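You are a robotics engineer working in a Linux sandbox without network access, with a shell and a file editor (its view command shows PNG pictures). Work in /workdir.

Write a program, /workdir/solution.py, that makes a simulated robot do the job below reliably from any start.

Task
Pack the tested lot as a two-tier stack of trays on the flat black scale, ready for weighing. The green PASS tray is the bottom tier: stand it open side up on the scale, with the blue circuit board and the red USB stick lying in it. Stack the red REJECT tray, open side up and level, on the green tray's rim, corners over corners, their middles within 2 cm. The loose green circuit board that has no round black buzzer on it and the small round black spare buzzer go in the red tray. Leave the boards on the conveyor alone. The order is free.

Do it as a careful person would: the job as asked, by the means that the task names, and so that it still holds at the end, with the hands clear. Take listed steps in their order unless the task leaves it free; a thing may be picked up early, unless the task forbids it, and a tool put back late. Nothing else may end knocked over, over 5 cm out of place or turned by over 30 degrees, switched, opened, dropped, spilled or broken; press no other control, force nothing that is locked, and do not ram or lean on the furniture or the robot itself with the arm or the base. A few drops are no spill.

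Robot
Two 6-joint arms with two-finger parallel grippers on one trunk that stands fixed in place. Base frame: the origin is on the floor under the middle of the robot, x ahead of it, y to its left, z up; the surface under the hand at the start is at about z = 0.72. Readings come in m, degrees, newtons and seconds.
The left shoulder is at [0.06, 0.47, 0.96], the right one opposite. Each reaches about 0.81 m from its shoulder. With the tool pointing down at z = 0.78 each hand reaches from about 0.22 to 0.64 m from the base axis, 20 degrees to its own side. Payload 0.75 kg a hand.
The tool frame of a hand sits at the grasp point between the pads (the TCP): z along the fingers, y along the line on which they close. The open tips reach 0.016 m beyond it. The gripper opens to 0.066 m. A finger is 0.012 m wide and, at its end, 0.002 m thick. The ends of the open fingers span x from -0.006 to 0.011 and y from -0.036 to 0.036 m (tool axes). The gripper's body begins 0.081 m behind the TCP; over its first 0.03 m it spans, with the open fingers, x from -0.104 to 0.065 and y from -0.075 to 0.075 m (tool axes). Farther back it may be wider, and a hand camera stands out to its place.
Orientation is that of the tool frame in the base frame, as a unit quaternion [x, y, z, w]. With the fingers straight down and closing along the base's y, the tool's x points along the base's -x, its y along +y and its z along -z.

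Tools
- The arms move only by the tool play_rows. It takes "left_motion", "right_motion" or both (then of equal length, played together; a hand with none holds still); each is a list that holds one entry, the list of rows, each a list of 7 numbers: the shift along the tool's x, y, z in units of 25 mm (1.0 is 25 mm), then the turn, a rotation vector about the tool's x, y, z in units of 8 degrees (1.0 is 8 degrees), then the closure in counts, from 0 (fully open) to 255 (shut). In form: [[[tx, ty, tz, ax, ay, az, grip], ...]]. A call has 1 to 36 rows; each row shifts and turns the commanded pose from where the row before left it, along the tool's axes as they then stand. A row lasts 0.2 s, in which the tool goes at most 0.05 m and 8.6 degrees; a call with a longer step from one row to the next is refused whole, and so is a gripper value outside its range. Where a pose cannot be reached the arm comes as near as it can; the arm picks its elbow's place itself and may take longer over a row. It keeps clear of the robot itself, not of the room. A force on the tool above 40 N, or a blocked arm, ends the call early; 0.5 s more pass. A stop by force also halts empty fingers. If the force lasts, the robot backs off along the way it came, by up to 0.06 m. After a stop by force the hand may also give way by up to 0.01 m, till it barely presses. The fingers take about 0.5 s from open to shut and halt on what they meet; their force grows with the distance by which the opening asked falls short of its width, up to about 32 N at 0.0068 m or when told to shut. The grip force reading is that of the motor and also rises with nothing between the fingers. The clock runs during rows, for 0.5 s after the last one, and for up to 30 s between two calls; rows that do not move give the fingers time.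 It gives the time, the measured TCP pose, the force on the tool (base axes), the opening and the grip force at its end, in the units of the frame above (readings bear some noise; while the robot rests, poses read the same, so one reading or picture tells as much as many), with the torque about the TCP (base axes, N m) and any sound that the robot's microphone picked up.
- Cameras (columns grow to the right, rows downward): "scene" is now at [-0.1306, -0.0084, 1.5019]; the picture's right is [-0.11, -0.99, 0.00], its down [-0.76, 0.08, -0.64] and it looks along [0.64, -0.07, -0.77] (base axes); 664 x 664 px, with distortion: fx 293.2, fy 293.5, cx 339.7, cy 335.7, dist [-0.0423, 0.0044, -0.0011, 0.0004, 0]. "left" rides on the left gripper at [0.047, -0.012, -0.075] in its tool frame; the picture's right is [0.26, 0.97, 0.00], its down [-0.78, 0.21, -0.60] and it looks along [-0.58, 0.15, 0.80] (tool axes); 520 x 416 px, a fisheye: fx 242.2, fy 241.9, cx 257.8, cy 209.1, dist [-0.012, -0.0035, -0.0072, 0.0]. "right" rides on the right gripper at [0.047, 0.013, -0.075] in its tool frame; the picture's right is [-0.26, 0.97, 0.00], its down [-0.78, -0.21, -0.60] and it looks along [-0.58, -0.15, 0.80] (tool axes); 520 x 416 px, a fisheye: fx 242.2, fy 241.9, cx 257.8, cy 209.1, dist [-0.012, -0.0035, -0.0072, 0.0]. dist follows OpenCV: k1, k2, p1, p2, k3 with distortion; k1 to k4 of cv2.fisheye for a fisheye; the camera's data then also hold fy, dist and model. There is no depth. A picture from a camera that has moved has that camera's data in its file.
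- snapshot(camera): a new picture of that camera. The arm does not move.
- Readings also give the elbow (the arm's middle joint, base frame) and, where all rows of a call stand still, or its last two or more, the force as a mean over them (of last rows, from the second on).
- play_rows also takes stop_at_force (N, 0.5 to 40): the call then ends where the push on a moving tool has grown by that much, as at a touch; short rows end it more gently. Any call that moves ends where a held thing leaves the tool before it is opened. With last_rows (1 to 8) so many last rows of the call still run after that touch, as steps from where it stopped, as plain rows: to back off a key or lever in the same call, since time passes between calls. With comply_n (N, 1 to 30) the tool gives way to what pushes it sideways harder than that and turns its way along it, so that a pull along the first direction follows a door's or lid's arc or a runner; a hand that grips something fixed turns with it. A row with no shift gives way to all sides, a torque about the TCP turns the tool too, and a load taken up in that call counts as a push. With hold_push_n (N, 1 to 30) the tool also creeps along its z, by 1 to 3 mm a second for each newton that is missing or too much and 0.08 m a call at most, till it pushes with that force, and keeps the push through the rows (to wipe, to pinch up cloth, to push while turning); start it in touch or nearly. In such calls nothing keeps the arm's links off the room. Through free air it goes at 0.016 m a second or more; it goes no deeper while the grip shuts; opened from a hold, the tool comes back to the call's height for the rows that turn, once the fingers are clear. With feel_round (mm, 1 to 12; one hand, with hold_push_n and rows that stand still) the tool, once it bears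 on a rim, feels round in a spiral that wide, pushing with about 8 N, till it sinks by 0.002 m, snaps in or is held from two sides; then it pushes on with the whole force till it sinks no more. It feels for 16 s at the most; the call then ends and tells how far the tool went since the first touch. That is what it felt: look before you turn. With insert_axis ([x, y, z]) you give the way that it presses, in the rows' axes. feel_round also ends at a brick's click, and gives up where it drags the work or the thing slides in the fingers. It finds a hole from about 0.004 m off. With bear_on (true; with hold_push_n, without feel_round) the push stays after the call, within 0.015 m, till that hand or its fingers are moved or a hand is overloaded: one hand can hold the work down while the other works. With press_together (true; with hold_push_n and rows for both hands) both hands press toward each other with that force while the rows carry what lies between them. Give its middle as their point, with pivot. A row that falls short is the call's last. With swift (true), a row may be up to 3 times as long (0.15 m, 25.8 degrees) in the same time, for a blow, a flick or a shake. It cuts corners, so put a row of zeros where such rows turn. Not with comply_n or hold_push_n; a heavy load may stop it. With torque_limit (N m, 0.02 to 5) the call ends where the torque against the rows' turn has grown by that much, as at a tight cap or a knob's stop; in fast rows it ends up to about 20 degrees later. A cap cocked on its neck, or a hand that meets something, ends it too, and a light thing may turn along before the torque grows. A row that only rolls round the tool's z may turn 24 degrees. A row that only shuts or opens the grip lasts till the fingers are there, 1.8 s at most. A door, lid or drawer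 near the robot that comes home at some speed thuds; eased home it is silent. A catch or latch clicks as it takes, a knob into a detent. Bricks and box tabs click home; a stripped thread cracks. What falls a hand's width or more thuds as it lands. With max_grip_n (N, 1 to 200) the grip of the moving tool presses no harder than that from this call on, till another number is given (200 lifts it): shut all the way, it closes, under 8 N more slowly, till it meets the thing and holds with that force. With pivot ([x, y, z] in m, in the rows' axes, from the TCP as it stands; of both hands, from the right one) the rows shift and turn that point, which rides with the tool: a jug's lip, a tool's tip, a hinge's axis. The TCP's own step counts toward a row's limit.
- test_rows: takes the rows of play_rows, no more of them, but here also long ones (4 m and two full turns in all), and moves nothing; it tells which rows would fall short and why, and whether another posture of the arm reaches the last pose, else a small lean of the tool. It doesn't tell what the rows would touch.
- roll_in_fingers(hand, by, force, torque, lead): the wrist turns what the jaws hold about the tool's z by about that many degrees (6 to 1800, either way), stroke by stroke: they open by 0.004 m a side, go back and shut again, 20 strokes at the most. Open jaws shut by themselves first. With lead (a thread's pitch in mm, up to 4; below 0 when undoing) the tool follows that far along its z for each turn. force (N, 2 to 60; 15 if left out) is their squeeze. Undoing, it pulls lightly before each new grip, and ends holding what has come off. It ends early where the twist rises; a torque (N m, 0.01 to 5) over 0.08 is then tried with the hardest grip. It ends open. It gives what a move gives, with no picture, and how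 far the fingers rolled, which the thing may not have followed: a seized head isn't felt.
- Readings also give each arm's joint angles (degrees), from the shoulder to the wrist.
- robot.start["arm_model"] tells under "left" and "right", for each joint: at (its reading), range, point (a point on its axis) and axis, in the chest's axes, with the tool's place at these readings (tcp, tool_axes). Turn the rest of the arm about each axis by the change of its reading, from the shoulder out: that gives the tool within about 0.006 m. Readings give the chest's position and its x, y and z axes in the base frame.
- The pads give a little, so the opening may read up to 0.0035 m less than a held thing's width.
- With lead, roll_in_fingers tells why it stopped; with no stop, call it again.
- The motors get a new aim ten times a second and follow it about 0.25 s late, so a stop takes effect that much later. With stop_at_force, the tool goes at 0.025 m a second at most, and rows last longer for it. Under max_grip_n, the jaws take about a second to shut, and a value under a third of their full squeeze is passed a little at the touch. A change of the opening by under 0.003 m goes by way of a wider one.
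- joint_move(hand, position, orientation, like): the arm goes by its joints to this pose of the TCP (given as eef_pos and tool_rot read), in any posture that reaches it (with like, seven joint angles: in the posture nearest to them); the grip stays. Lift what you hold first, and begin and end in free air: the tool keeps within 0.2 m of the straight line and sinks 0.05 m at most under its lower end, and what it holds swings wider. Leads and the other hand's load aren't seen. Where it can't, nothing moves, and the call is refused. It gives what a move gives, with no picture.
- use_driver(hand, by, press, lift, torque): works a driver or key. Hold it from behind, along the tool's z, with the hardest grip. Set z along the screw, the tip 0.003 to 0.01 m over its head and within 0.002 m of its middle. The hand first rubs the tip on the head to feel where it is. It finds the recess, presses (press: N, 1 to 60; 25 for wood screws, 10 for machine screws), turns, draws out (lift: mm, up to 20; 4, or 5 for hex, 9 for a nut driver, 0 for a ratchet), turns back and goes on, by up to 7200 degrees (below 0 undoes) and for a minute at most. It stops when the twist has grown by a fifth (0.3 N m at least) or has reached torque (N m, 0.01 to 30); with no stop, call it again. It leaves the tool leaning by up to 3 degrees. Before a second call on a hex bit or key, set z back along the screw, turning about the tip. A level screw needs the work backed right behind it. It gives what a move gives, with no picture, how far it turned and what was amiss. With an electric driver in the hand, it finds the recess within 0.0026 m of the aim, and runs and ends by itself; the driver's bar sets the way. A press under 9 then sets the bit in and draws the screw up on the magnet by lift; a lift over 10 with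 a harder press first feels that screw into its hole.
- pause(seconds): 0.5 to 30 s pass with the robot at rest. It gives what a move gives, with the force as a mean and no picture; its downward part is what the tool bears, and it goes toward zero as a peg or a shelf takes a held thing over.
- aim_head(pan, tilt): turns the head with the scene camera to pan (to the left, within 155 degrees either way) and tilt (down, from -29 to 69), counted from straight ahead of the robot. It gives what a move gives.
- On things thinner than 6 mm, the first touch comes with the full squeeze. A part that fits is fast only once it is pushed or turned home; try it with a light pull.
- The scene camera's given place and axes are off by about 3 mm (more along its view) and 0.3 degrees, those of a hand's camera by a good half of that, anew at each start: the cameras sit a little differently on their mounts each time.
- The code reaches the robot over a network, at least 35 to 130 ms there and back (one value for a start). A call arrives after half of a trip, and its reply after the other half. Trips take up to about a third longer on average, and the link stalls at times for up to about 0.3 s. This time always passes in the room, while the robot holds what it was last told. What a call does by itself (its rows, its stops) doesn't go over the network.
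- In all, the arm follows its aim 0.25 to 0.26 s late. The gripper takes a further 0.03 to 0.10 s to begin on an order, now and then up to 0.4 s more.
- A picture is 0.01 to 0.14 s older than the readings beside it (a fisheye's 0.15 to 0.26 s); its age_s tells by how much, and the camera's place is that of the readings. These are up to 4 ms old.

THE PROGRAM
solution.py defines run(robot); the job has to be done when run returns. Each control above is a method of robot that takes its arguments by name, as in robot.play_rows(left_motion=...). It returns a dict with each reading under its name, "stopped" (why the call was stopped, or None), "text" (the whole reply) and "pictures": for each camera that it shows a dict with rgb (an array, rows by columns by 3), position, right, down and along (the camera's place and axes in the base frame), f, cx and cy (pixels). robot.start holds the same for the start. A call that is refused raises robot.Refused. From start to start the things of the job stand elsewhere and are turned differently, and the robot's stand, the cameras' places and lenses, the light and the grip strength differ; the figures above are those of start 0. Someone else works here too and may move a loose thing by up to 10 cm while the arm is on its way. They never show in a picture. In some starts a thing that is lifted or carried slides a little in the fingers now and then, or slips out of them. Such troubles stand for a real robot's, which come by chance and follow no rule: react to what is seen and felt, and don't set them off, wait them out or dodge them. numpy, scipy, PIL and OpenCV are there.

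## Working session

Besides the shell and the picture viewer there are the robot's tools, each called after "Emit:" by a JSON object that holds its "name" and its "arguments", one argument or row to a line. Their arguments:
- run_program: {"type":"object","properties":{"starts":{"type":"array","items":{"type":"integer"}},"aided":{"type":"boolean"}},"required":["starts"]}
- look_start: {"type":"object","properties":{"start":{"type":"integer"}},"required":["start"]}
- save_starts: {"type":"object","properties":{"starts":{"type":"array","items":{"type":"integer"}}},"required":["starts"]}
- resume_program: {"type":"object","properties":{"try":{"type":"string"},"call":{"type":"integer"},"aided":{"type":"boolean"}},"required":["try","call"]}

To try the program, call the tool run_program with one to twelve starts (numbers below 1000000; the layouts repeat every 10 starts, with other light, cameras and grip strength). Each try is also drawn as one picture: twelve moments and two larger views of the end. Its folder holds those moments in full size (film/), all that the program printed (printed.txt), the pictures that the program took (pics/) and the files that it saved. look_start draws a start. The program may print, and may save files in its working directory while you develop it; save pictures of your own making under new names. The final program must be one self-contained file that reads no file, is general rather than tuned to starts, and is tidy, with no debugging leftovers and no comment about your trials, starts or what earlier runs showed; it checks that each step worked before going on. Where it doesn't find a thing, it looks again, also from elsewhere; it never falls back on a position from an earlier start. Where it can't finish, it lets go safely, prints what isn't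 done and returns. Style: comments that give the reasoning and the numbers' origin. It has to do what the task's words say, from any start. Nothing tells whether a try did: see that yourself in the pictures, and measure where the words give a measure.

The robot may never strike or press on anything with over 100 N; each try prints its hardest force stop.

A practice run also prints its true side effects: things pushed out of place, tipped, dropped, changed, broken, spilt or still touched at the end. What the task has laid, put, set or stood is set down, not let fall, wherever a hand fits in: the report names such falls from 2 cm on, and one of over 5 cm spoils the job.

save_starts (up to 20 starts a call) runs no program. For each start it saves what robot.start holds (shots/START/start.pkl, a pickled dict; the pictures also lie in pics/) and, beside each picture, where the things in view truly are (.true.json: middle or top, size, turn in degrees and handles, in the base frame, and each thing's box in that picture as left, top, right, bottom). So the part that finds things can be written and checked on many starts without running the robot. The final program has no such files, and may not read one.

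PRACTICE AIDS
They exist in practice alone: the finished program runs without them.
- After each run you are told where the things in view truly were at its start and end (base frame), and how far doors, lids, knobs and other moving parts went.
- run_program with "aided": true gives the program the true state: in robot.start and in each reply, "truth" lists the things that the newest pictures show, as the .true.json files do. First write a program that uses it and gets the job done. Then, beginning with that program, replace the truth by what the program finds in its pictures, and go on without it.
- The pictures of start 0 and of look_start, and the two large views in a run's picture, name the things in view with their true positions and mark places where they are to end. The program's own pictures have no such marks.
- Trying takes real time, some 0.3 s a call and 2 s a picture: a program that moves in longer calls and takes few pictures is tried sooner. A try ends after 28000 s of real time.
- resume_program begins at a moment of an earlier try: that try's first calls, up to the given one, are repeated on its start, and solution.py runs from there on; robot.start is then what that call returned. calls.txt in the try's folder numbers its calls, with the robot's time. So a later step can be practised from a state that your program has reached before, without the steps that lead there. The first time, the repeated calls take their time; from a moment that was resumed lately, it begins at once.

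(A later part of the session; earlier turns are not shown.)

View /workdir/v/a.png

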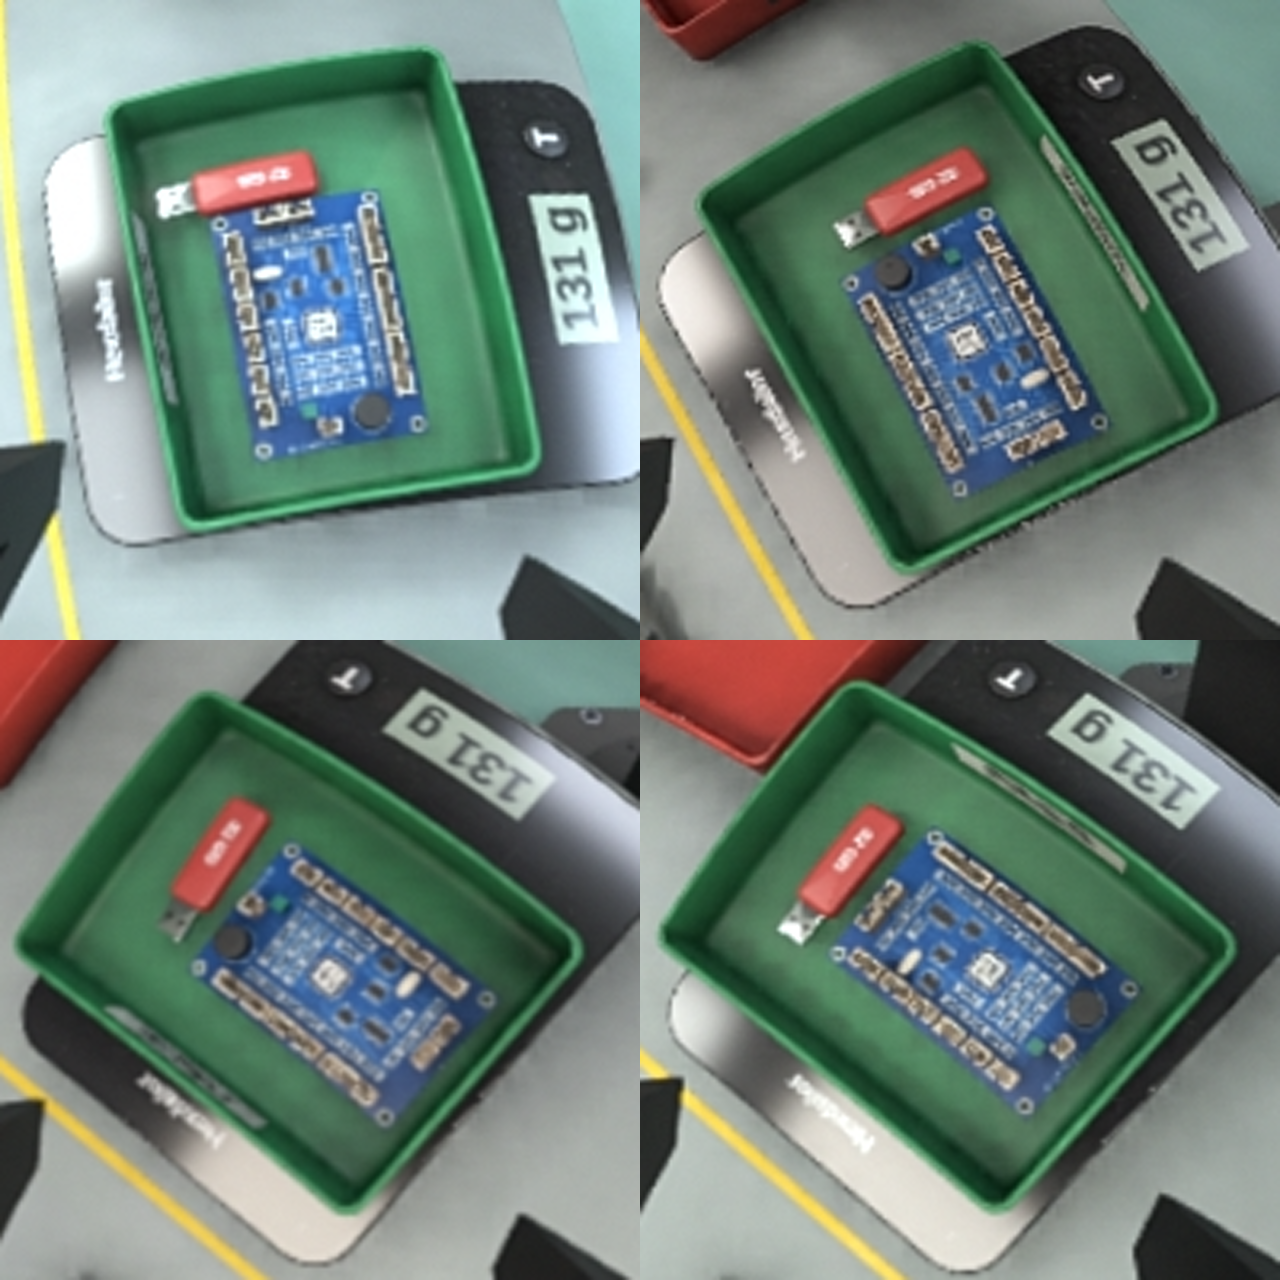

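Emit:
{"name": "run_program", "arguments": {
  "starts": [118000,118111,118222,118333,118444,118555,118666,118777,118888,118999]
}}

```text
start 118000: the program ran to its end; ended at 431 s after 248 calls; force stops 0; side effects: none; picture: runs/071_start118000/film.png
truly, at the start (base frame, m): pass tray middle [0.38, 0.102, 0.737], turned -90.0 degrees; kitchen scale pan top [0.428, -0.098, 0.738], turned -90.0 degrees; circuit board middle [0.546, 0.141, 0.727], turned -89.0 degrees; pass tray top [0.38, 0.102, 0.723], turned -90.0 degrees; usb stick middle [0.474, -0.226, 0.724], turned 5.0 degrees; reject tray middle [0.378, -0.402, 0.737], turned -90.0 degrees; circuit board without a buzzer middle [0.337, 0.368, 0.726], turned -82.0 degrees; reject tray top [0.378, -0.402, 0.723], turned -90.0 degrees; kitchen scale tare button middle [0.324, -0.153, 0.739], slid to -0.0 (shut 0.0, open 0.002); kitchen scale middle [0.41, -0.098, 0.729], turned -90.0 degrees; black stop button middle [0.6, 0.33, 0.779], slid to -0.0 (shut 0.0, open 0.005); number five board carrier middle [0.63, -0.048, 0.733], turned 0.0 degrees
truly, at the end (base frame, m): pass tray middle [0.417, -0.092, 0.755], turned -86.0 degrees; kitchen scale pan top [0.428, -0.098, 0.738], turned -90.0 degrees; pass tray top [0.417, -0.092, 0.741], turned -86.0 degrees; reject tray middle [0.419, -0.09, 0.79], turned 93.0 degrees; circuit board without a buzzer middle [0.419, -0.072, 0.783], turned 3.0 degrees; reject tray top [0.419, -0.09, 0.776], turned 93.0 degrees; spare buzzer middle [0.434, -0.132, 0.782], turned -39.0 degrees; kitchen scale tare button middle [0.324, -0.153, 0.739], slid to -0.0 (shut 0.0, open 0.002); station selector middle [0.6, 0.455, 0.784],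 turned to 60.0 degrees (shut 0.0, open 120.0); green start button middle [0.6, 0.39, 0.779], slid to -0.0 (shut 0.0, open 0.005); speed dial middle [0.6, 0.525, 0.784], turned to 60.0 degrees (shut 0.0, open 120.0); black stop button middle [0.6, 0.33, 0.779], slid to -0.0 (shut 0.0, open 0.005); direction switch middle [0.6, 0.595, 0.784], turned to 90.0 degrees (shut 0.0, open 90.0); kitchen scale middle [0.41, -0.098, 0.729], turned -90.0 degrees; red emergency stop middle [0.695, 0.335, 0.799], slid to 0.0 (shut 0.0, open 0.008)
truly, parts that move: kitchen scale tare button slides from 0 (shut) to 2 (open) mm: -0 at the start, -0 to -0 on the way, -0 at the end; black stop button slides from 0 (shut) to 5 (open) mm: -0 at the start, -0 to -0 on the way, -0 at the end; station selector turns from 0 (shut) to 120 (open) degrees: 60 at the start, 60 to 60 on the way, 60 at the end; green start button slides from 0 (shut) to 5 (open) mm: -0 at the start, -0 to -0 on the way, -0 at the end; speed dial turns from 0 (shut) to 120 (open) degrees: 60 at the start, 60 to 60 on the way, 60 at the end; direction switch turns from 0 (shut) to 90 (open) degrees: 90 at the start, 90 to 90 on the way, 90 at the end; main switch turns from 0 (shut) to 90 (open) degrees: 90 at the start, 90 to 90 on the way, 90 at the end; right near clamp jaw slides from 0 (shut) to 60 (open) mm: 0.3 at the start, 0.3 to 0.3 on the way, 0.3 at the end
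Trying again, as the green board is not where it was seen.
Trying again, as the green board is not where it was seen.

start 118111: the program ran to its end; ended at 417 s after 220 calls; force stops 0; side effects: none; picture: runs/071_start118111/film.png
truly, at the start (base frame, m): pass tray middle [0.354, 0.275, 0.737], turned -91.0 degrees; kitchen scale pan top [0.428, 0.056, 0.738], turned -90.0 degrees; circuit board middle [0.486, 0.192, 0.727], turned 86.0 degrees; pass tray top [0.354, 0.275, 0.723], turned -91.0 degrees; usb stick middle [0.46, -0.325, 0.724], turned -70.0 degrees; reject tray middle [0.35, -0.175, 0.737], turned -90.0 degrees; circuit board without a buzzer middle [0.341, 0.479, 0.726], turned 156.0 degrees; reject tray top [0.35, -0.175, 0.723], turned -90.0 degrees; spare buzzer middle [0.465, -0.251, 0.725], turned -47.0 degrees; kitchen scale tare button middle [0.324, 0.001, 0.739], slid to -0.0 (shut 0.0, open 0.002); kitchen scale middle [0.41, 0.056, 0.729], turned -90.0 degrees; black stop button middle [0.6, 0.33, 0.779], slid to -0.0 (shut 0.0, open 0.005); green start button middle [0.6, 0.39, 0.779], slid to -0.0 (shut 0.0, open 0.005); number five board carrier middle [0.63, 0.106, 0.733], turned 0.0 degrees; station selector middle [0.6, 0.455, 0.784], turned to 60.0 degrees (shut 0.0, open 120.0); red emergency stop middle [0.695, 0.335, 0.799], slid to 0.0 (shut 0.0, open 0.008)
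truly, at the end (base frame, m): pass tray middle [0.427, 0.055, 0.755], turned -90.0 degrees; kitchen scale pan top [0.428, 0.056, 0.738], turned -90.0 degrees; pass tray top [0.427, 0.055, 0.741], turned -90.0 degrees; usb stick middle [0.423, 0.012, 0.746], turned -2.0 degrees; reject tray middle [0.429, 0.058, 0.79], turned -90.0 degrees; circuit board without a buzzer middle [0.433, 0.076, 0.783], turned -180.0 degrees; reject tray top [0.429, 0.058, 0.776], turned -90.0 degrees; spare buzzer middle [0.42, 0.018, 0.782], turned -17.0 degrees; station selector middle [0.6, 0.455, 0.784], turned to 60.0 degrees (shut 0.0, open 120.0); green start button middle [0.6, 0.39, 0.779], slid to -0.0 (shut 0.0, open 0.005); speed dial middle [0.6, 0.525, 0.784], turned to 60.0 degrees (shut 0.0, open 120.0); black stop button middle [0.6, 0.33, 0.779], slid to -0.0 (shut 0.0, open 0.005); direction switch middle [0.6, 0.595, 0.784], turned to 90.0 degrees (shut 0.0, open 90.0)
truly, parts that move: kitchen scale tare button slides from 0 (shut) to 2 (open) mm: -0 at the start, -0 to -0 on the way, -0 at the end; black stop button slides from 0 (shut) to 5 (open) mm: -0 at the start, -0 to -0 on the way, -0 at the end; green start button slides from 0 (shut) to 5 (open) mm: -0 at the start, -0 to -0 on the way, -0 at the end; station selector turns from 0 (shut) to 120 (open) degrees: 60 at the start, 60 to 60 on the way, 60 at the end; red emergency stop slides from 0 (shut) to 8 (open) mm: 0 at the start, 0 to 0 on the way, 0 at the end; speed dial turns from 0 (shut) to 120 (open) degrees: 60 at the start, 60 to 60 on the way, 60 at the end; direction switch turns from 0 (shut) to 90 (open) degrees: 90 at the start, 90 to 90 on the way, 90 at the end; main switch turns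 from 0 (shut) to 90 (open) degrees: 90 at the start, 90 to 90 on the way, 90 at the end

start 118222: the program ran to its end; ended at 382 s after 218 calls; force stops 0; side effects: none; picture: runs/071_start118222/film.png
truly, at the start (base frame, m): pass tray middle [0.294, 0.134, 0.737], turned -89.0 degrees; kitchen scale pan top [0.378, -0.082, 0.738], turned -90.0 degrees; circuit board middle [0.457, 0.101, 0.727], turned 148.0 degrees; pass tray top [0.294, 0.134, 0.723], turned -89.0 degrees; usb stick middle [0.575, -0.283, 0.724], turned -105.0 degrees; reject tray middle [0.365, -0.406, 0.737], turned -90.0 degrees; circuit board without a buzzer middle [0.407, 0.346, 0.726], turned -90.0 degrees; reject tray top [0.365, -0.406, 0.723], turned -90.0 degrees; spare buzzer middle [0.565, -0.17, 0.725], turned -38.0 degrees; kitchen scale tare button middle [0.274, -0.137, 0.739], slid to -0.0 (shut 0.0, open 0.002); kitchen scale middle [0.36, -0.082, 0.729], turned -90.0 degrees; black stop button middle [0.55, 0.28, 0.779], slid to -0.0 (shut 0.0, open 0.005); number five board carrier middle [0.58, -0.032, 0.733], turned 0.0 degrees; right cylinder cable middle [0.732, -0.241, 0.851]; right switch lead middle [0.724, -0.283, 0.853]; green start button middle [0.55, 0.34, 0.779], slid to -0.0 (shut 0.0, open 0.005)
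truly, at the end (base frame, m): pass tray middle [0.37, -0.078, 0.755], turned -91.0 degrees; kitchen scale pan top [0.378, -0.082, 0.738], turned -90.0 degrees; pass tray top [0.37, -0.078, 0.741], turned -91.0 degrees; reject tray middle [0.371, -0.077, 0.79], turned 89.0 degrees; circuit board without a buzzer middle [0.374, -0.061, 0.783], turned 178.0 degrees; reject tray top [0.371, -0.077, 0.776], turned 89.0 degrees; spare buzzer middle [0.36, -0.118, 0.782], turned 51.0 degrees; speed dial middle [0.55, 0.475, 0.784], turned to 60.0 degrees (shut 0.0, open 120.0); station selector middle [0.55, 0.405, 0.784], turned to 60.0 degrees (shut 0.0, open 120.0); kitchen scale tare button middle [0.274, -0.137, 0.739], slid to -0.0 (shut 0.0, open 0.002); direction switch middle [0.55, 0.545, 0.784], turned to 90.0 degrees (shut 0.0, open 90.0); green start button middle [0.55, 0.34, 0.779], slid to -0.0 (shut 0.0, open 0.005); black stop button middle [0.55, 0.28, 0.779], slid to -0.0 (shut 0.0, open 0.005); kitchen scale middle [0.36, -0.082, 0.729], turned -90.0 degrees; red emergency stop middle [0.645, 0.285, 0.799], slid to 0.0 (shut 0.0, open 0.008); blue spot switch middle [0.645, 0.615, 0.784], turned to 90.0 degrees (shut 0.0, open 90.0)
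truly, parts that move: kitchen scale tare button slides from 0 (shut) to 2 (open) mm: -0 at the start, -0 to -0 on the way, -0 at the end; black stop button slides from 0 (shut) to 5 (open) mm: -0 at the start, -0 to -0 on the way, -0 at the end; green start button slides from 0 (shut) to 5 (open) mm: -0 at the start, -0 to -0 on the way, -0 at the end; speed dial turns from 0 (shut) to 120 (open) degrees: 60 at the start, 60 to 60 on the way, 60 at the end; station selector turns from 0 (shut) to 120 (open) degrees: 60 at the start, 60 to 60 on the way, 60 at the end; direction switch turns from 0 (shut) to 90 (open) degrees: 90 at the start, 90 to 90 on the way, 90 at the end; main switch turns from 0 (shut) to 90 (open) degrees: 90 at the start, 90 to 90 on the way, 90 at the end; right near clamp jaw slides from 0 (shut) to 60 (open) mm: 0.3 at the start, 0.3 to 0.3 on the way, 0.3 at the end

start 118333: the program ran to its end; ended at 545 s after 299 calls; force stops 0; side effects: none; picture: runs/071_start118333/film.png
truly, at the start (base frame, m): pass tray middle [0.294, 0.219, 0.737], turned 76.0 degrees; kitchen scale pan top [0.378, 0.023, 0.738], turned -90.0 degrees; circuit board middle [0.45, 0.228, 0.727], turned 155.0 degrees; pass tray top [0.294, 0.219, 0.723], turned 76.0 degrees; usb stick middle [0.375, -0.301, 0.724], turned 65.0 degrees; reject tray middle [0.3, -0.158, 0.737], turned -90.0 degrees; circuit board without a buzzer middle [0.392, 0.421, 0.726], turned -134.0 degrees; reject tray top [0.3, -0.158, 0.723], turned -90.0 degrees; spare buzzer middle [0.562, -0.117, 0.725], turned 47.0 degrees; station selector middle [0.55, 0.405, 0.784], turned to 60.0 degrees (shut 0.0, open 120.0); green start button middle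 [0.55, 0.34, 0.779], slid to -0.0 (shut 0.0, open 0.005); black stop button middle [0.55, 0.28, 0.779], slid to -0.0 (shut 0.0, open 0.005); speed dial middle [0.55, 0.475, 0.784], turned to 60.0 degrees (shut 0.0, open 120.0); kitchen scale tare button middle [0.274, -0.032, 0.739], slid to -0.0 (shut 0.0, open 0.002); red emergency stop middle [0.645, 0.285, 0.799], slid to 0.0 (shut 0.0, open 0.008); direction switch middle [0.55, 0.545, 0.784], turned to 90.0 degrees (shut 0.0, open 90.0)
truly, at the end (base frame, m): pass tray middle [0.356, 0.029, 0.755], turned 90.0 degrees; kitchen scale pan top [0.378, 0.023, 0.738], turned -90.0 degrees; pass tray top [0.356, 0.029, 0.741], turned 90.0 degrees; usb stick middle [0.364, -0.014, 0.746], turned 2.0 degrees; reject tray middle [0.356, 0.03, 0.79], turned -90.0 degrees; circuit board without a buzzer middle [0.356, 0.049, 0.783], turned 179.0 degrees; reject tray top [0.356, 0.03, 0.776], turned -90.0 degrees; spare buzzer middle [0.346, -0.01, 0.782], turned 106.0 degrees; station selector middle [0.55, 0.405, 0.784], turned to 60.0 degrees (shut 0.0, open 120.0); speed dial middle [0.55, 0.475, 0.784], turned to 60.0 degrees (shut 0.0, open 120.0); green start button middle [0.55, 0.34, 0.779], slid to -0.0 (shut 0.0, open 0.005); direction switch middle [0.55, 0.545, 0.784], turned to 90.0 degrees (shut 0.0, open 90.0); black stop button middle [0.55, 0.28, 0.779], slid to -0.0 (shut 0.0, open 0.005); red emergency stop middle [0.645, 0.285, 0.799], slid to 0.0 (shut 0.0, open 0.008); kitchen scale tare button middle [0.274, -0.032, 0.739], slid to -0.0 (shut 0.0, open 0.002); blue spot switch middle [0.645, 0.615, 0.784], turned to 90.0 degrees (shut 0.0, open 90.0)
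truly, parts that move: station selector turns from 0 (shut) to 120 (open) degrees: 60 at the start, 60 to 60 on the way, 60 at the end; green start button slides from 0 (shut) to 5 (open) mm: -0 at the start, -0 to -0 on the way, -0 at the end; black stop button slides from 0 (shut) to 5 (open) mm: -0 at the start, -0 to -0 on the way, -0 at the end; speed dial turns from 0 (shut) to 120 (open) degrees: 60 at the start, 60 to 60 on the way, 60 at the end; kitchen scale tare button slides from 0 (shut) to 2 (open) mm: -0 at the start, -0 to -0 on the way, -0 at the end; red emergency stop slides from 0 (shut) to 8 (open) mm: 0 at the start, 0 to 0 on the way, 0 at the end; direction switch turns from 0 (shut) to 90 (open) degrees: 90 at the start, 90 to 90 on the way, 90 at the end; main switch turns from 0 (shut) to 90 (open) degrees: 90 at the start, 90 to 90 on the way, 90 at the end
Trying again, as a move was stopped in row 9 (left hand): the held thing left the tool; the commanded pose is now the measured one.
Trying again, as a move was stopped in row 9 (right hand): the held thing left the tool; the commanded pose is now the measured one.

start 118444: the program ran to its end; ended at 429 s after 257 calls; force stops 0; side effects: none; picture: runs/071_start118444/film.png
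truly, at the start (base frame, m): pass tray middle [0.38, 0.154, 0.737], turned -90.0 degrees; kitchen scale pan top [0.428, -0.046, 0.738], turned -90.0 degrees; circuit board middle [0.495, 0.171, 0.727], turned 0.0 degrees; pass tray top [0.38, 0.154, 0.723], turned -90.0 degrees; usb stick middle [0.571, -0.342, 0.724], turned 155.0 degrees; reject tray middle [0.36, -0.314, 0.737], turned -90.0 degrees; circuit board without a buzzer middle [0.414, 0.321, 0.726], turned 144.0 degrees; reject tray top [0.36, -0.314, 0.723], turned -90.0 degrees; spare buzzer middle [0.55, -0.109, 0.725], turned -87.0 degrees; kitchen scale tare button middle [0.324, -0.101, 0.739], slid to -0.0 (shut 0.0, open 0.002); kitchen scale middle [0.41, -0.046, 0.729], turned -90.0 degrees; right switch lead middle [0.774, -0.233, 0.853]; right cylinder cable middle [0.782, -0.191, 0.851]; black stop button middle [0.6, 0.33, 0.779], slid to -0.0 (shut 0.0, open 0.005); right fibre loop middle [0.79, -0.29, 0.829]; green start button middle [0.6, 0.39, 0.779], slid to -0.0 (shut 0.0, open 0.005)
truly, at the end (base frame, m): pass tray middle [0.419, -0.049, 0.755], turned -91.0 degrees; kitchen scale pan top [0.428, -0.046, 0.738], turned -90.0 degrees; pass tray top [0.419, -0.049, 0.741], turned -91.0 degrees; reject tray middle [0.419, -0.048, 0.79], turned 89.0 degrees; circuit board without a buzzer middle [0.421, -0.07, 0.783], turned 179.0 degrees; reject tray top [0.419, -0.048, 0.776], turned 89.0 degrees; spare buzzer middle [0.408, -0.007, 0.782], turned 30.0 degrees; station selector middle [0.6, 0.455, 0.784], turned to 60.0 degrees (shut 0.0, open 120.0); kitchen scale tare button middle [0.324, -0.101, 0.739], slid to -0.0 (shut 0.0, open 0.002); green start button middle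 [0.6, 0.39, 0.779], slid to -0.0 (shut 0.0, open 0.005); speed dial middle [0.6, 0.525, 0.784], turned to 60.0 degrees (shut 0.0, open 120.0); black stop button middle [0.6, 0.33, 0.779], slid to -0.0 (shut 0.0, open 0.005); direction switch middle [0.6, 0.595, 0.784], turned to 90.0 degrees (shut 0.0, open 90.0); kitchen scale middle [0.41, -0.046, 0.729], turned -90.0 degrees
truly, parts that move: kitchen scale tare button slides from 0 (shut) to 2 (open) mm: -0 at the start, -0 to -0 on the way, -0 at the end; black stop button slides from 0 (shut) to 5 (open) mm: -0 at the start, -0 to -0 on the way, -0 at the end; green start button slides from 0 (shut) to 5 (open) mm: -0 at the start, -0 to -0 on the way, -0 at the end; station selector turns from 0 (shut) to 120 (open) degrees: 60 at the start, 60 to 60 on the way, 60 at the end; speed dial turns from 0 (shut) to 120 (open) degrees: 60 at the start, 60 to 60 on the way, 60 at the end; direction switch turns from 0 (shut) to 90 (open) degrees: 90 at the start, 90 to 90 on the way, 90 at the end; right near clamp jaw slides from 0 (shut) to 60 (open) mm: 0.3 at the start, 0.3 to 0.3 on the way, 0.3 at the end; red emergency stop slides from 0 (shut) to 8 (open) mm: 0 at the start, 0 to 0 on the way, 0 at the end
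Trying again, as a move was stopped in row 9 (left hand): the held thing left the tool; the commanded pose is now the measured one.

start 118555: the program ran to its end; ended at 359 s after 210 calls; force stops 0; side effects: none; picture: runs/071_start118555/film.png
truly, at the start (base frame, m): pass tray middle [0.304, 0.098, 0.737], turned -175.0 degrees; kitchen scale pan top [0.378, -0.09, 0.738], turned -90.0 degrees; circuit board middle [0.526, 0.157, 0.727], turned 91.0 degrees; pass tray top [0.304, 0.098, 0.723], turned -175.0 degrees; usb stick middle [0.496, -0.336, 0.724], turned -40.0 degrees; reject tray middle [0.331, -0.336, 0.737], turned -90.0 degrees; circuit board without a buzzer middle [0.305, 0.235, 0.726], turned -52.0 degrees; reject tray top [0.331, -0.336, 0.723], turned -90.0 degrees; spare buzzer middle [0.45, -0.24, 0.725], turned 177.0 degrees; kitchen scale middle [0.36, -0.09, 0.729], turned -90.0 degrees; kitchen scale tare button middle [0.274, -0.145, 0.739], slid to -0.0 (shut 0.0, open 0.002); number five board carrier middle [0.58, -0.04, 0.733], turned 0.0 degrees; right switch lead middle [0.724, -0.233, 0.853]; right cylinder cable middle [0.732, -0.191, 0.851]; right fibre loop middle [0.74, -0.29, 0.829]; right amplifier lead middle [0.736, -0.057, 0.814]
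truly, at the end (base frame, m): pass tray middle [0.373, -0.084, 0.755], turned 90.0 degrees; kitchen scale pan top [0.378, -0.09, 0.738], turned -90.0 degrees; pass tray top [0.373, -0.084, 0.741], turned 90.0 degrees; reject tray middle [0.375, -0.083, 0.79], turned -90.0 degrees; circuit board without a buzzer middle [0.374, -0.065, 0.783], turned -1.0 degrees; reject tray top [0.375, -0.083, 0.776], turned -90.0 degrees; spare buzzer middle [0.364, -0.123, 0.782], turned -153.0 degrees; station selector middle [0.55, 0.455, 0.784], turned to 60.0 degrees (shut 0.0, open 120.0); green start button middle [0.55, 0.39, 0.779], slid to -0.0 (shut 0.0, open 0.005); kitchen scale tare button middle [0.274, -0.145, 0.739], slid to -0.0 (shut 0.0, open 0.002); speed dial middle [0.55, 0.525, 0.784], turned to 60.0 degrees (shut 0.0, open 120.0); black stop button middle [0.55, 0.33, 0.779], slid to -0.0 (shut 0.0, open 0.005); kitchen scale middle [0.36, -0.09, 0.729], turned -90.0 degrees; main switch middle [0.55, 0.665, 0.784], turned to 90.0 degrees (shut 0.0, open 90.0); red emergency stop middle [0.645, 0.335, 0.799], slid to 0.0 (shut 0.0, open 0.008)
truly, parts that move: kitchen scale tare button slides from 0 (shut) to 2 (open) mm: -0 at the start, -0 to -0 on the way, -0 at the end; station selector turns from 0 (shut) to 120 (open) degrees: 60 at the start, 60 to 60 on the way, 60 at the end; green start button slides from 0 (shut) to 5 (open) mm: -0 at the start, -0 to -0 on the way, -0 at the end; speed dial turns from 0 (shut) to 120 (open) degrees: 60 at the start, 60 to 60 on the way, 60 at the end; black stop button slides from 0 (shut) to 5 (open) mm: -0 at the start, -0 to -0 on the way, -0 at the end; direction switch turns from 0 (shut) to 90 (open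) degrees: 90 at the start, 90 to 90 on the way, 90 at the end; main switch turns from 0 (shut) to 90 (open) degrees: 90 at the start, 90 to 90 on the way, 90 at the end; right near clamp jaw slides from 0 (shut) to 60 (open) mm: 0.3 at the start, 0.3 to 0.3 on the way, 0.3 at the end

start 118666: the program ran to its end; ended at 388 s after 219 calls; force stops 0; side effects: none; picture: runs/071_start118666/film.png
truly, at the start (base frame, m): pass tray middle [0.383, 0.231, 0.737], turned 100.0 degrees; kitchen scale pan top [0.428, 0.041, 0.738], turned -90.0 degrees; circuit board middle [0.546, 0.221, 0.727], turned 145.0 degrees; pass tray top [0.383, 0.231, 0.723], turned 100.0 degrees; usb stick middle [0.52, -0.351, 0.724], turned -8.0 degrees; reject tray middle [0.377, -0.272, 0.737], turned -90.0 degrees; circuit board without a buzzer middle [0.473, 0.396, 0.726], turned -7.0 degrees; reject tray top [0.377, -0.272, 0.723], turned -90.0 degrees; spare buzzer middle [0.526, -0.144, 0.725], turned 100.0 degrees; kitchen scale tare button middle [0.324, -0.014, 0.739], slid to -0.0 (shut 0.0, open 0.002); kitchen scale middle [0.41, 0.041, 0.729], turned -90.0 degrees; black stop button middle [0.6, 0.33, 0.779], slid to -0.0 (shut 0.0, open 0.005); green start button middle [0.6, 0.39, 0.779], slid to -0.0 (shut 0.0, open 0.005); number five board carrier middle [0.63, 0.091, 0.733], turned 0.0 degrees; right cylinder cable middle [0.782, -0.191, 0.851]; right switch lead middle [0.774, -0.233, 0.853]
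truly, at the end (base frame, m): pass tray middle [0.425, 0.038, 0.755], turned 91.0 degrees; kitchen scale pan top [0.428, 0.041, 0.738], turned -90.0 degrees; pass tray top [0.425, 0.038, 0.741], turned 91.0 degrees; usb stick middle [0.415, -0.006, 0.746], turned 1.0 degrees; reject tray middle [0.427, 0.041, 0.79], turned -89.0 degrees; circuit board without a buzzer middle [0.431, 0.059, 0.783], turned 1.0 degrees; reject tray top [0.427, 0.041, 0.776], turned -89.0 degrees; spare buzzer middle [0.417, 0.001, 0.782], turned 130.0 degrees; station selector middle [0.6, 0.455, 0.784], turned to 60.0 degrees (shut 0.0, open 120.0); green start button middle [0.6, 0.39, 0.779], slid to -0.0 (shut 0.0, open 0.005); speed dial middle [0.6, 0.525, 0.784], turned to 60.0 degrees (shut 0.0, open 120.0); black stop button middle [0.6, 0.33, 0.779], slid to -0.0 (shut 0.0, open 0.005); direction switch middle [0.6, 0.595, 0.784], turned to 90.0 degrees (shut 0.0, open 90.0); kitchen scale tare button middle [0.324, -0.014, 0.739], slid to -0.0 (shut 0.0, open 0.002); red emergency stop middle [0.695, 0.335, 0.799], slid to 0.0 (shut 0.0, open 0.008)
truly, parts that move: kitchen scale tare button slides from 0 (shut) to 2 (open) mm: -0 at the start, -0 to -0 on the way, -0 at the end; black stop button slides from 0 (shut) to 5 (open) mm: -0 at the start, -0 to -0 on the way, -0 at the end; green start button slides from 0 (shut) to 5 (open) mm: -0 at the start, -0 to -0 on the way, -0 at the end; station selector turns from 0 (shut) to 120 (open) degrees: 60 at the start, 60 to 60 on the way, 60 at the end; speed dial turns from 0 (shut) to 120 (open) degrees: 60 at the start, 60 to 60 on the way, 60 at the end; direction switch turns from 0 (shut) to 90 (open) degrees: 90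 at the start, 90 to 90 on the way, 90 at the end; main switch turns from 0 (shut) to 90 (open) degrees: 90 at the start, 90 to 90 on the way, 90 at the end; red emergency stop slides from 0 (shut) to 8 (open) mm: 0 at the start, 0 to 0 on the way, 0 at the end

start 118777: the program ran to its end; ended at 392 s after 223 calls; force stops 0; side effects: none; picture: runs/071_start118777/film.png
truly, at the start (base frame, m): pass tray middle [0.363, 0.213, 0.737], turned -174.0 degrees; kitchen scale pan top [0.378, -0.116, 0.738], turned -90.0 degrees; circuit board middle [0.468, 0.099, 0.727], turned 90.0 degrees; pass tray top [0.363, 0.213, 0.723], turned -174.0 degrees; usb stick middle [0.514, -0.249, 0.724], turned -29.0 degrees; reject tray middle [0.346, -0.367, 0.737], turned -90.0 degrees; circuit board without a buzzer middle [0.368, 0.357, 0.726], turned 174.0 degrees; reject tray top [0.346, -0.367, 0.723], turned -90.0 degrees; spare buzzer middle [0.462, -0.26, 0.725], turned 29.0 degrees; kitchen scale tare button middle [0.274, -0.171, 0.739], slid to -0.0 (shut 0.0, open 0.002); kitchen scale middle [0.36, -0.116, 0.729], turned -90.0 degrees; black stop button middle [0.55, 0.28, 0.779], slid to -0.0 (shut 0.0, open 0.005); green start button middle [0.55, 0.34, 0.779], slid to -0.0 (shut 0.0, open 0.005); red emergency stop middle [0.645, 0.285, 0.799], slid to 0.0 (shut 0.0, open 0.008); left switch lead middle [0.724, 0.217, 0.853]; station selector middle [0.55, 0.405, 0.784], turned to 60.0 degrees (shut 0.0, open 120.0)
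truly, at the end (base frame, m): pass tray middle [0.362, -0.112, 0.755], turned 90.0 degrees; kitchen scale pan top [0.378, -0.116, 0.738], turned -90.0 degrees; pass tray top [0.362, -0.112, 0.741], turned 90.0 degrees; reject tray middle [0.363, -0.113, 0.79], turned 91.0 degrees; circuit board without a buzzer middle [0.366, -0.093, 0.783], turned -179.0 degrees; reject tray top [0.363, -0.113, 0.776], turned 91.0 degrees; spare buzzer middle [0.351, -0.154, 0.782], turned 59.0 degrees; station selector middle [0.55, 0.405, 0.784], turned to 60.0 degrees (shut 0.0, open 120.0); kitchen scale tare button middle [0.274, -0.171, 0.739], slid to -0.0 (shut 0.0, open 0.002); speed dial middle [0.55, 0.475, 0.784], turned to 60.0 degrees (shut 0.0, open 120.0); green start button middle [0.55, 0.34, 0.779], slid to -0.0 (shut 0.0, open 0.005); direction switch middle [0.55, 0.545, 0.784], turned to 90.0 degrees (shut 0.0, open 90.0); black stop button middle [0.55, 0.28, 0.779], slid to -0.0 (shut 0.0, open 0.005); kitchen scale middle [0.36, -0.116, 0.729], turned -90.0 degrees; red emergency stop middle [0.645, 0.285, 0.799], slid to 0.0 (shut 0.0, open 0.008); blue spot switch middle [0.645, 0.615, 0.784], turned to 90.0 degrees (shut 0.0, open 90.0)
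truly, parts that move: kitchen scale tare button slides from 0 (shut) to 2 (open) mm: -0 at the start, -0 to -0 on the way, -0 at the end; black stop button slides from 0 (shut) to 5 (open) mm: -0 at the start, -0 to -0 on the way, -0 at the end; green start button slides from 0 (shut) to 5 (open) mm: -0 at the start, -0 to -0 on the way, -0 at the end; red emergency stop slides from 0 (shut) to 8 (open) mm: 0 at the start, 0 to 0 on the way, 0 at the end; station selector turns from 0 (shut) to 120 (open) degrees: 60 at the start, 60 to 60 on the way, 60 at the end; speed dial turns from 0 (shut) to 120 (open) degrees: 60 at the start, 60 to 60 on the way, 60 at the end; direction switch turns from 0 (shut) to 90 (open) degrees: 90 at the start, 90 to 90 on the way, 90 at the end; right near clamp jaw slides from 0 (shut) to 60 (open) mm: 0.3 at the start, 0.3 to 0.3 on the way, 0.3 at the end

start 118888: the program ran to its end; ended at 389 s after 211 calls; force stops 0; side effects: none; picture: runs/071_start118888/film.png
truly, at the start (base frame, m): pass tray middle [0.298, 0.158, 0.737], turned 100.0 degrees; kitchen scale pan top [0.407, -0.05, 0.738], turned -90.0 degrees; circuit board middle [0.483, 0.155, 0.727], turned 113.0 degrees; pass tray top [0.298, 0.158, 0.723], turned 100.0 degrees; usb stick middle [0.465, -0.292, 0.724], turned -174.0 degrees; reject tray middle [0.299, -0.365, 0.737], turned -90.0 degrees; circuit board without a buzzer middle [0.455, 0.359, 0.726], turned -85.0 degrees; reject tray top [0.299, -0.365, 0.723], turned -90.0 degrees; spare buzzer middle [0.537, -0.135, 0.725], turned 171.0 degrees; kitchen scale middle [0.389, -0.05, 0.729], turned -90.0 degrees; kitchen scale tare button middle [0.303, -0.105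, 0.739], slid to -0.0 (shut 0.0, open 0.002); black stop button middle [0.55, 0.28, 0.779], slid to -0.0 (shut 0.0, open 0.005); green start button middle [0.55, 0.34, 0.779], slid to -0.0 (shut 0.0, open 0.005); number five board carrier middle [0.609, 0.0, 0.733], turned 0.0 degrees; red emergency stop middle [0.645, 0.285, 0.799], slid to 0.0 (shut 0.0, open 0.008); station selector middle [0.55, 0.405, 0.784], turned to 60.0 degrees (shut 0.0, open 120.0)
truly, at the end (base frame, m): pass tray middle [0.396, -0.053, 0.755], turned 90.0 degrees; kitchen scale pan top [0.407, -0.05, 0.738], turned -90.0 degrees; pass tray top [0.396, -0.053, 0.741], turned 90.0 degrees; reject tray middle [0.396, -0.052, 0.79], turned 91.0 degrees; circuit board without a buzzer middle [0.397, -0.029, 0.783], turned 180.0 degrees; reject tray top [0.396, -0.052, 0.776], turned 91.0 degrees; spare buzzer middle [0.41, -0.091, 0.782], turned 171.0 degrees; station selector middle [0.55, 0.405, 0.784], turned to 60.0 degrees (shut 0.0, open 120.0); speed dial middle [0.55, 0.475, 0.784], turned to 60.0 degrees (shut 0.0, open 120.0); direction switch middle [0.55, 0.545, 0.784], turned to 90.0 degrees (shut 0.0, open 90.0); green start button middle [0.55, 0.34, 0.779], slid to -0.0 (shut 0.0, open 0.005); black stop button middle [0.55, 0.28, 0.779], slid to -0.0 (shut 0.0, open 0.005); kitchen scale tare button middle [0.303, -0.105, 0.739], slid to -0.0 (shut 0.0, open 0.002); red emergency stop middle [0.645, 0.285, 0.799], slid to 0.0 (shut 0.0, open 0.008); kitchen scale middle [0.389, -0.05, 0.729], turned -90.0 degrees; blue spot switch middle [0.645, 0.615, 0.784], turned to 90.0 degrees (shut 0.0, open 90.0)
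truly, parts that move: kitchen scale tare button slides from 0 (shut) to 2 (open) mm: -0 at the start, -0 to -0 on the way, -0 at the end; black stop button slides from 0 (shut) to 5 (open) mm: -0 at the start, -0 to -0 on the way, -0 at the end; green start button slides from 0 (shut) to 5 (open) mm: -0 at the start, -0 to -0 on the way, -0 at the end; red emergency stop slides from 0 (shut) to 8 (open) mm: 0 at the start, 0 to 0 on the way, 0 at the end; station selector turns from 0 (shut) to 120 (open) degrees: 60 at the start, 60 to 60 on the way, 60 at the end; speed dial turns from 0 (shut) to 120 (open) degrees: 60 at the start, 60 to 60 on the way, 60 at the end; direction switch turns from 0 (shut) to 90 (open) degrees: 90 at the start, 90 to 90 on the way, 90 at the end; main switch turns from 0 (shut) to 90 (open) degrees: 90 at the start, 90 to 90 on the way, 90 at the end

start 118999: the program ran to its end; ended at 384 s after 219 calls; force stops 0; side effects: none; picture: runs/071_start118999/film.png
truly, at the start (base frame, m): pass tray middle [0.347, 0.221, 0.737], turned -107.0 degrees; kitchen scale pan top [0.395, 0.0, 0.738], turned -90.0 degrees; circuit board middle [0.597, 0.196, 0.727], turned -130.0 degrees; pass tray top [0.347, 0.221, 0.723], turned -107.0 degrees; usb stick middle [0.568, -0.347, 0.724], turned 168.0 degrees; reject tray middle [0.36, -0.296, 0.737], turned -90.0 degrees; circuit board without a buzzer middle [0.477, 0.331, 0.726], turned 7.0 degrees; reject tray top [0.36, -0.296, 0.723], turned -90.0 degrees; spare buzzer middle [0.401, -0.111, 0.725], turned 0.0 degrees; kitchen scale tare button middle [0.291, -0.055, 0.739], slid to -0.0 (shut 0.0, open 0.002); kitchen scale middle [0.377, 0.0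, 0.729], turned -90.0 degrees; black stop button middle [0.6, 0.33, 0.779], slid to -0.0 (shut 0.0, open 0.005); green start button middle [0.6, 0.39, 0.779], slid to -0.0 (shut 0.0, open 0.005); number five board carrier middle [0.597, 0.05, 0.733], turned 0.0 degrees; station selector middle [0.6, 0.455, 0.784], turned to 60.0 degrees (shut 0.0, open 120.0); red emergency stop middle [0.695, 0.335, 0.799], slid to 0.0 (shut 0.0, open 0.008)
truly, at the end (base frame, m): pass tray middle [0.394, -0.001, 0.755], turned -90.0 degrees; kitchen scale pan top [0.395, 0.0, 0.738], turned -90.0 degrees; pass tray top [0.394, -0.001, 0.741], turned -90.0 degrees; usb stick middle [0.394, -0.045, 0.746], turned -180.0 degrees; reject tray middle [0.395, 0.0, 0.79], turned -90.0 degrees; circuit board without a buzzer middle [0.395, 0.021, 0.783], turned 0.0 degrees; reject tray top [0.395, 0.0, 0.776], turned -90.0 degrees; spare buzzer middle [0.407, -0.041, 0.782], turned -4.0 degrees; station selector middle [0.6, 0.455, 0.784], turned to 60.0 degrees (shut 0.0, open 120.0); green start button middle [0.6, 0.39, 0.779], slid to -0.0 (shut 0.0, open 0.005); speed dial middle [0.6, 0.525, 0.784], turned to 60.0 degrees (shut 0.0, open 120.0); black stop button middle [0.6, 0.33, 0.779], slid to -0.0 (shut 0.0, open 0.005); direction switch middle [0.6, 0.595, 0.784], turned to 90.0 degrees (shut 0.0, open 90.0); kitchen scale tare button middle [0.291, -0.055, 0.739], slid to -0.0 (shut 0.0, open 0.002)
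truly, parts that move: kitchen scale tare button slides from 0 (shut) to 2 (open) mm: -0 at the start, -0 to -0 on the way, -0 at the end; black stop button slides from 0 (shut) to 5 (open) mm: -0 at the start, -0 to -0 on the way, -0 at the end; green start button slides from 0 (shut) to 5 (open) mm: -0 at the start, -0 to -0 on the way, -0 at the end; station selector turns from 0 (shut) to 120 (open) degrees: 60 at the start, 60 to 60 on the way, 60 at the end; red emergency stop slides from 0 (shut) to 8 (open) mm: 0 at the start, 0 to 0 on the way, 0 at the end; speed dial turns from 0 (shut) to 120 (open) degrees: 60 at the start, 60 to 60 on the way, 60 at the end; direction switch turns from 0 (shut) to 90 (open) degrees: 90 at the start, 90 to 90 on the way, 90 at the end; main switch turns from 0 (shut) to 90 (open) degrees: 90 at the start, 90 to 90 on the way, 90 at the end
```

```bash
cd /workdir; cd dev && python3 proof.py 071
```

```text
(no output)
```

View /workdir/v/a.png

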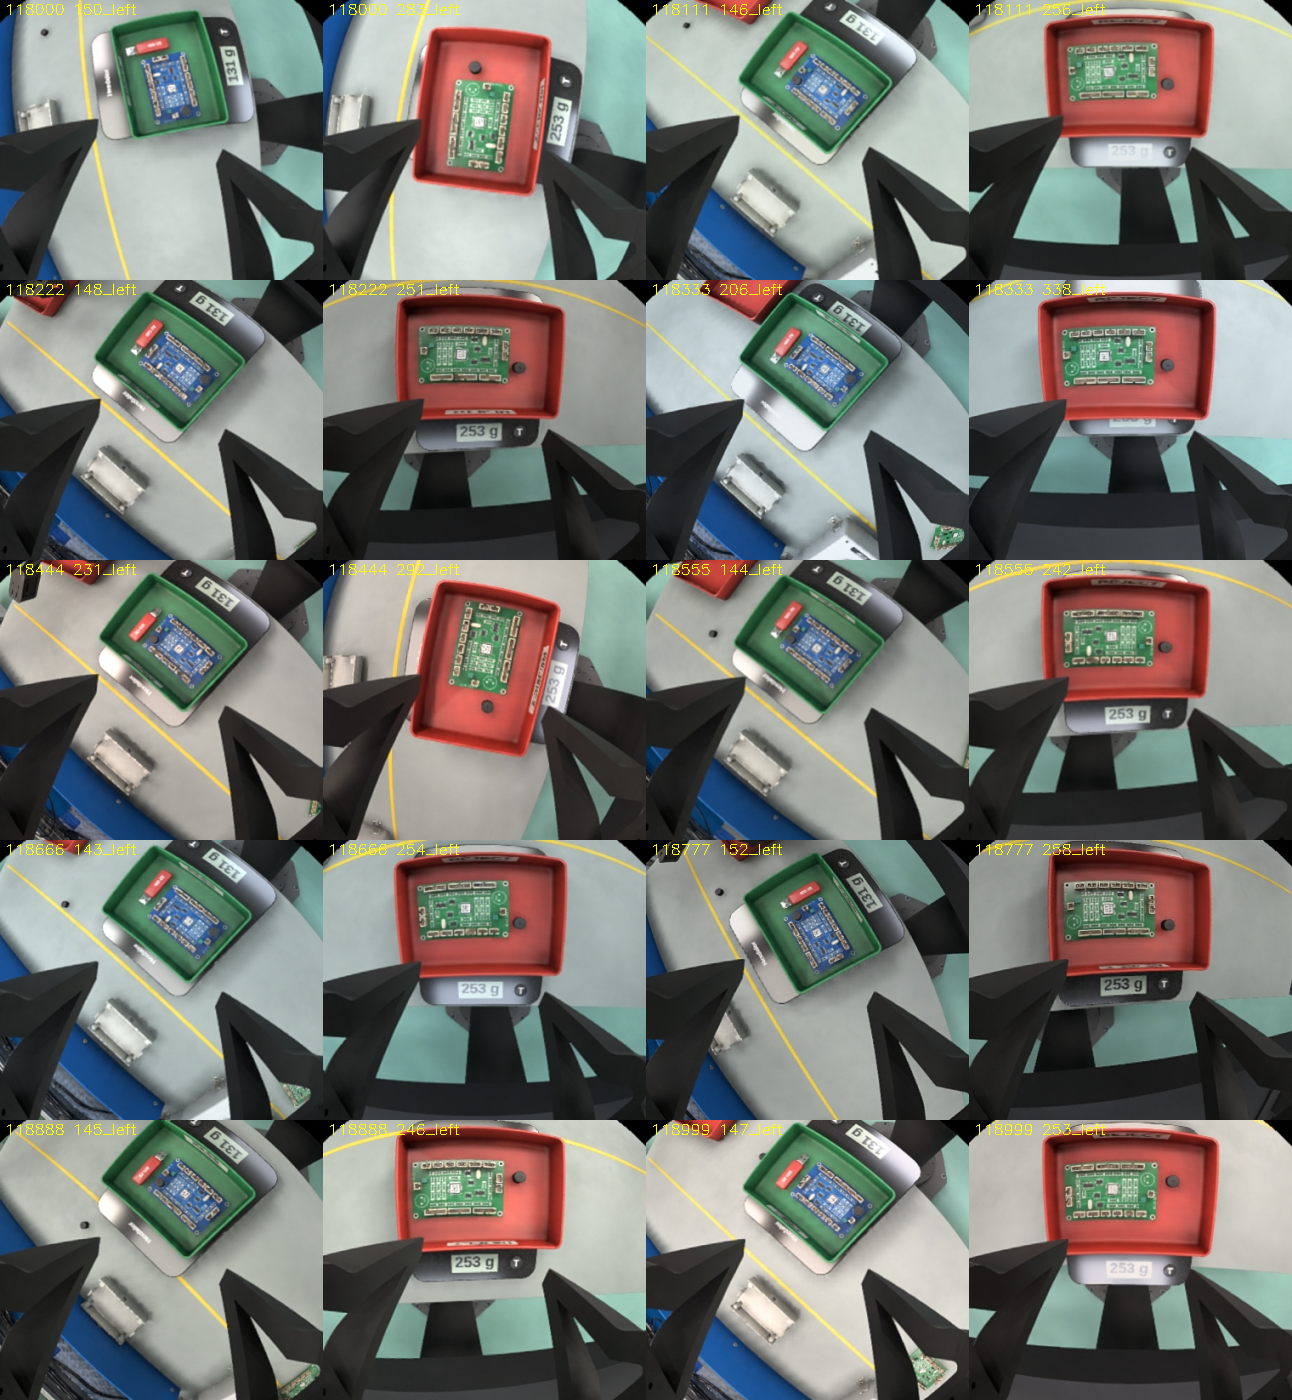

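View /workdir/runs/071_start118333/film.png

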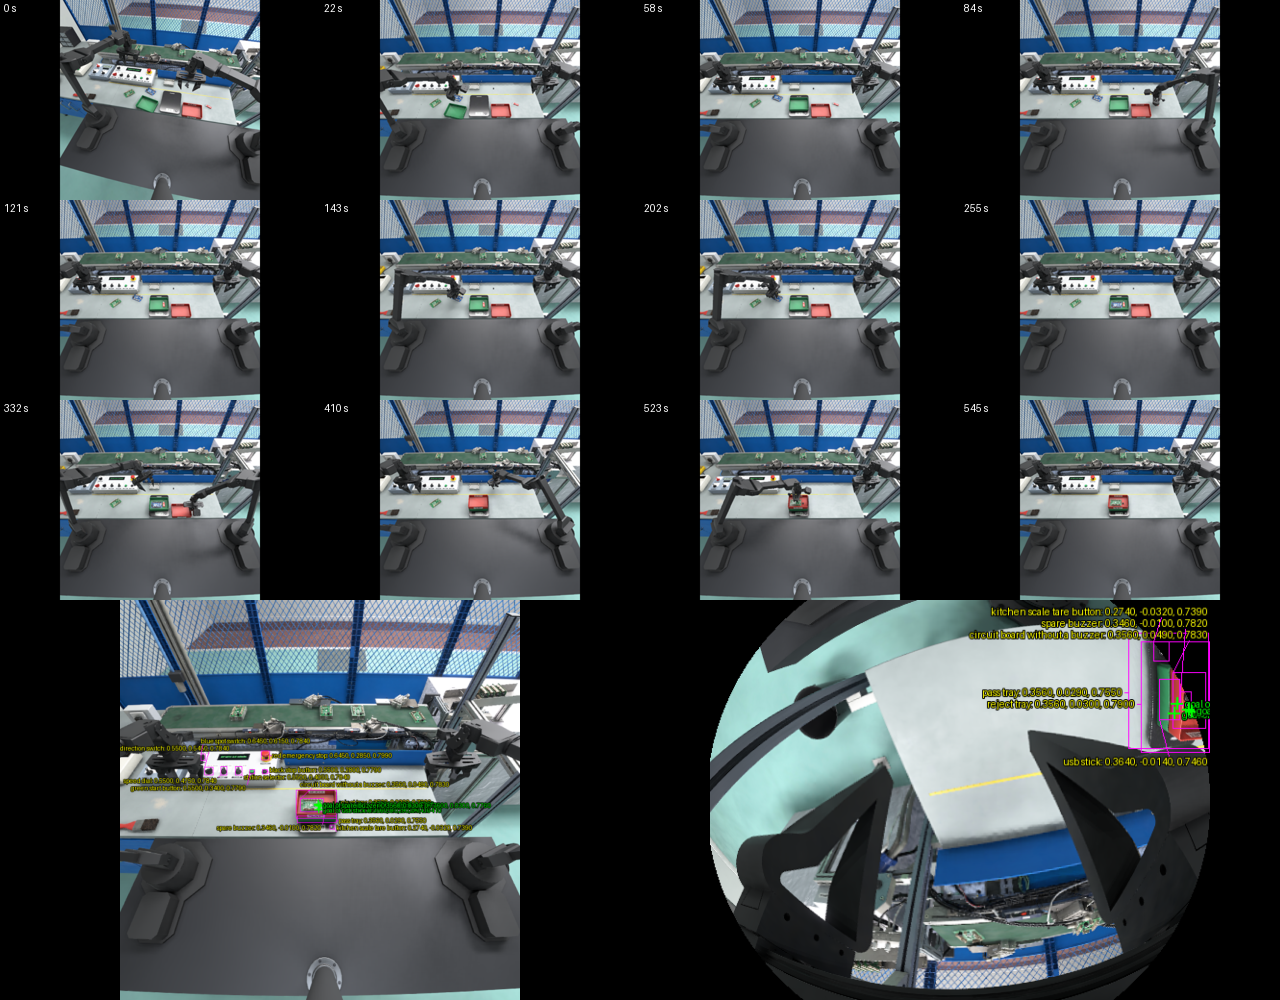

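```bash
cd /workdir && for s in 118333 118444; do echo == $s; grep -n -i "left the tool\|stopped" runs/071_start$s/calls.txt | cut -c1-220; done; head -5 runs/071_start118333/calls.txt | cut -c1-200; cat dev/g.py; grep -n -i "pan\b\|tare" solution.py | cut -c1-160
```

```text
== 118333
== 118444
1 1.7 s aim_head
2 2.5 s joint_move
3 3.5 s joint_move
4 6.5 s play_rows
5 10.1 s play_rows
import sys,glob
from PIL import Image
d=glob.glob('/workdir/runs/%s*'%sys.argv[1])[0]; cols=int(sys.argv[2])
a=[Image.open(glob.glob(d+'/pics/%03d_*.png'%int(n))[0]).convert('RGB') for n in sys.argv[3:]]
a=[x if x.size==(520,416) else x.crop((72,120,592,536)) for x in a]
W=Image.new('RGB',(520*cols,416*((len(a)+cols-1)//cols)))
for i,x in enumerate(a): W.paste(x,((i%cols)*520,(i//cols)*416))
W.save('/workdir/v/a.png')
242:            span = half[1 - axis] - self.corner
243:            for s in np.linspace(-span, span, int(2 * span / self.pitch) + 2):
536:def search(view, thing, middle, span, base, cell, yaws):
547:    xs, ys = (m + cell * np.arange(-k - n, k + n + 1) for m, k in zip(middle, np.ceil(span / cell)))
574:def search_near(view, thing, T, span, yaws=FINE_TURNS):
575:    """The likeliest place (score, pose) within span of T, in the plane of T."""
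576:    score, step = search(view.within(T), thing, np.zeros(2), np.full(2, span), 0, thing.cell, yaws)[0]
662:def find(view, thing, middle, span, base, sigma):
663:    """Fits of the thing within span of middle, the likeliest first.
668:    peaks = search(view, thing, np.array(middle), np.array(span), base, 2 * thing.cell, COARSE_TURNS)
999:BENCH_MIDDLE, BENCH_SPAN = (0.45, 0.04), (0.22, 0.53)
1061:            # The pan's middle lies 18 mm beyond the scale's, away from the tare button. 12 mm is
1062:            # well on the pan and spares the arms some reach.
1126:    def spot(self, view, thing, middle, span, base, sigma):
1129:        for fit in find(view, thing, middle, span, base, sigma):
1175:        middle, span = FRONT[:2] + STAND_PLAY / 2, np.full(2, 2 * STAND_PLAY)
1176:        score, T = search(view, self.front, middle, span, TABLE, self.front.cell, [90 * DEG])[0]
1193:            fit = self.spot(view, thing, BENCH_MIDDLE, BENCH_SPAN, TABLE, SCENE_SIGMA)
1205:        # Within these bounds the green tray rests firmly on the pan, clear of the tare button.
1799:        self.robot.aim_head(pan=0, tilt=55)  # the middle of the bench, from the head
```

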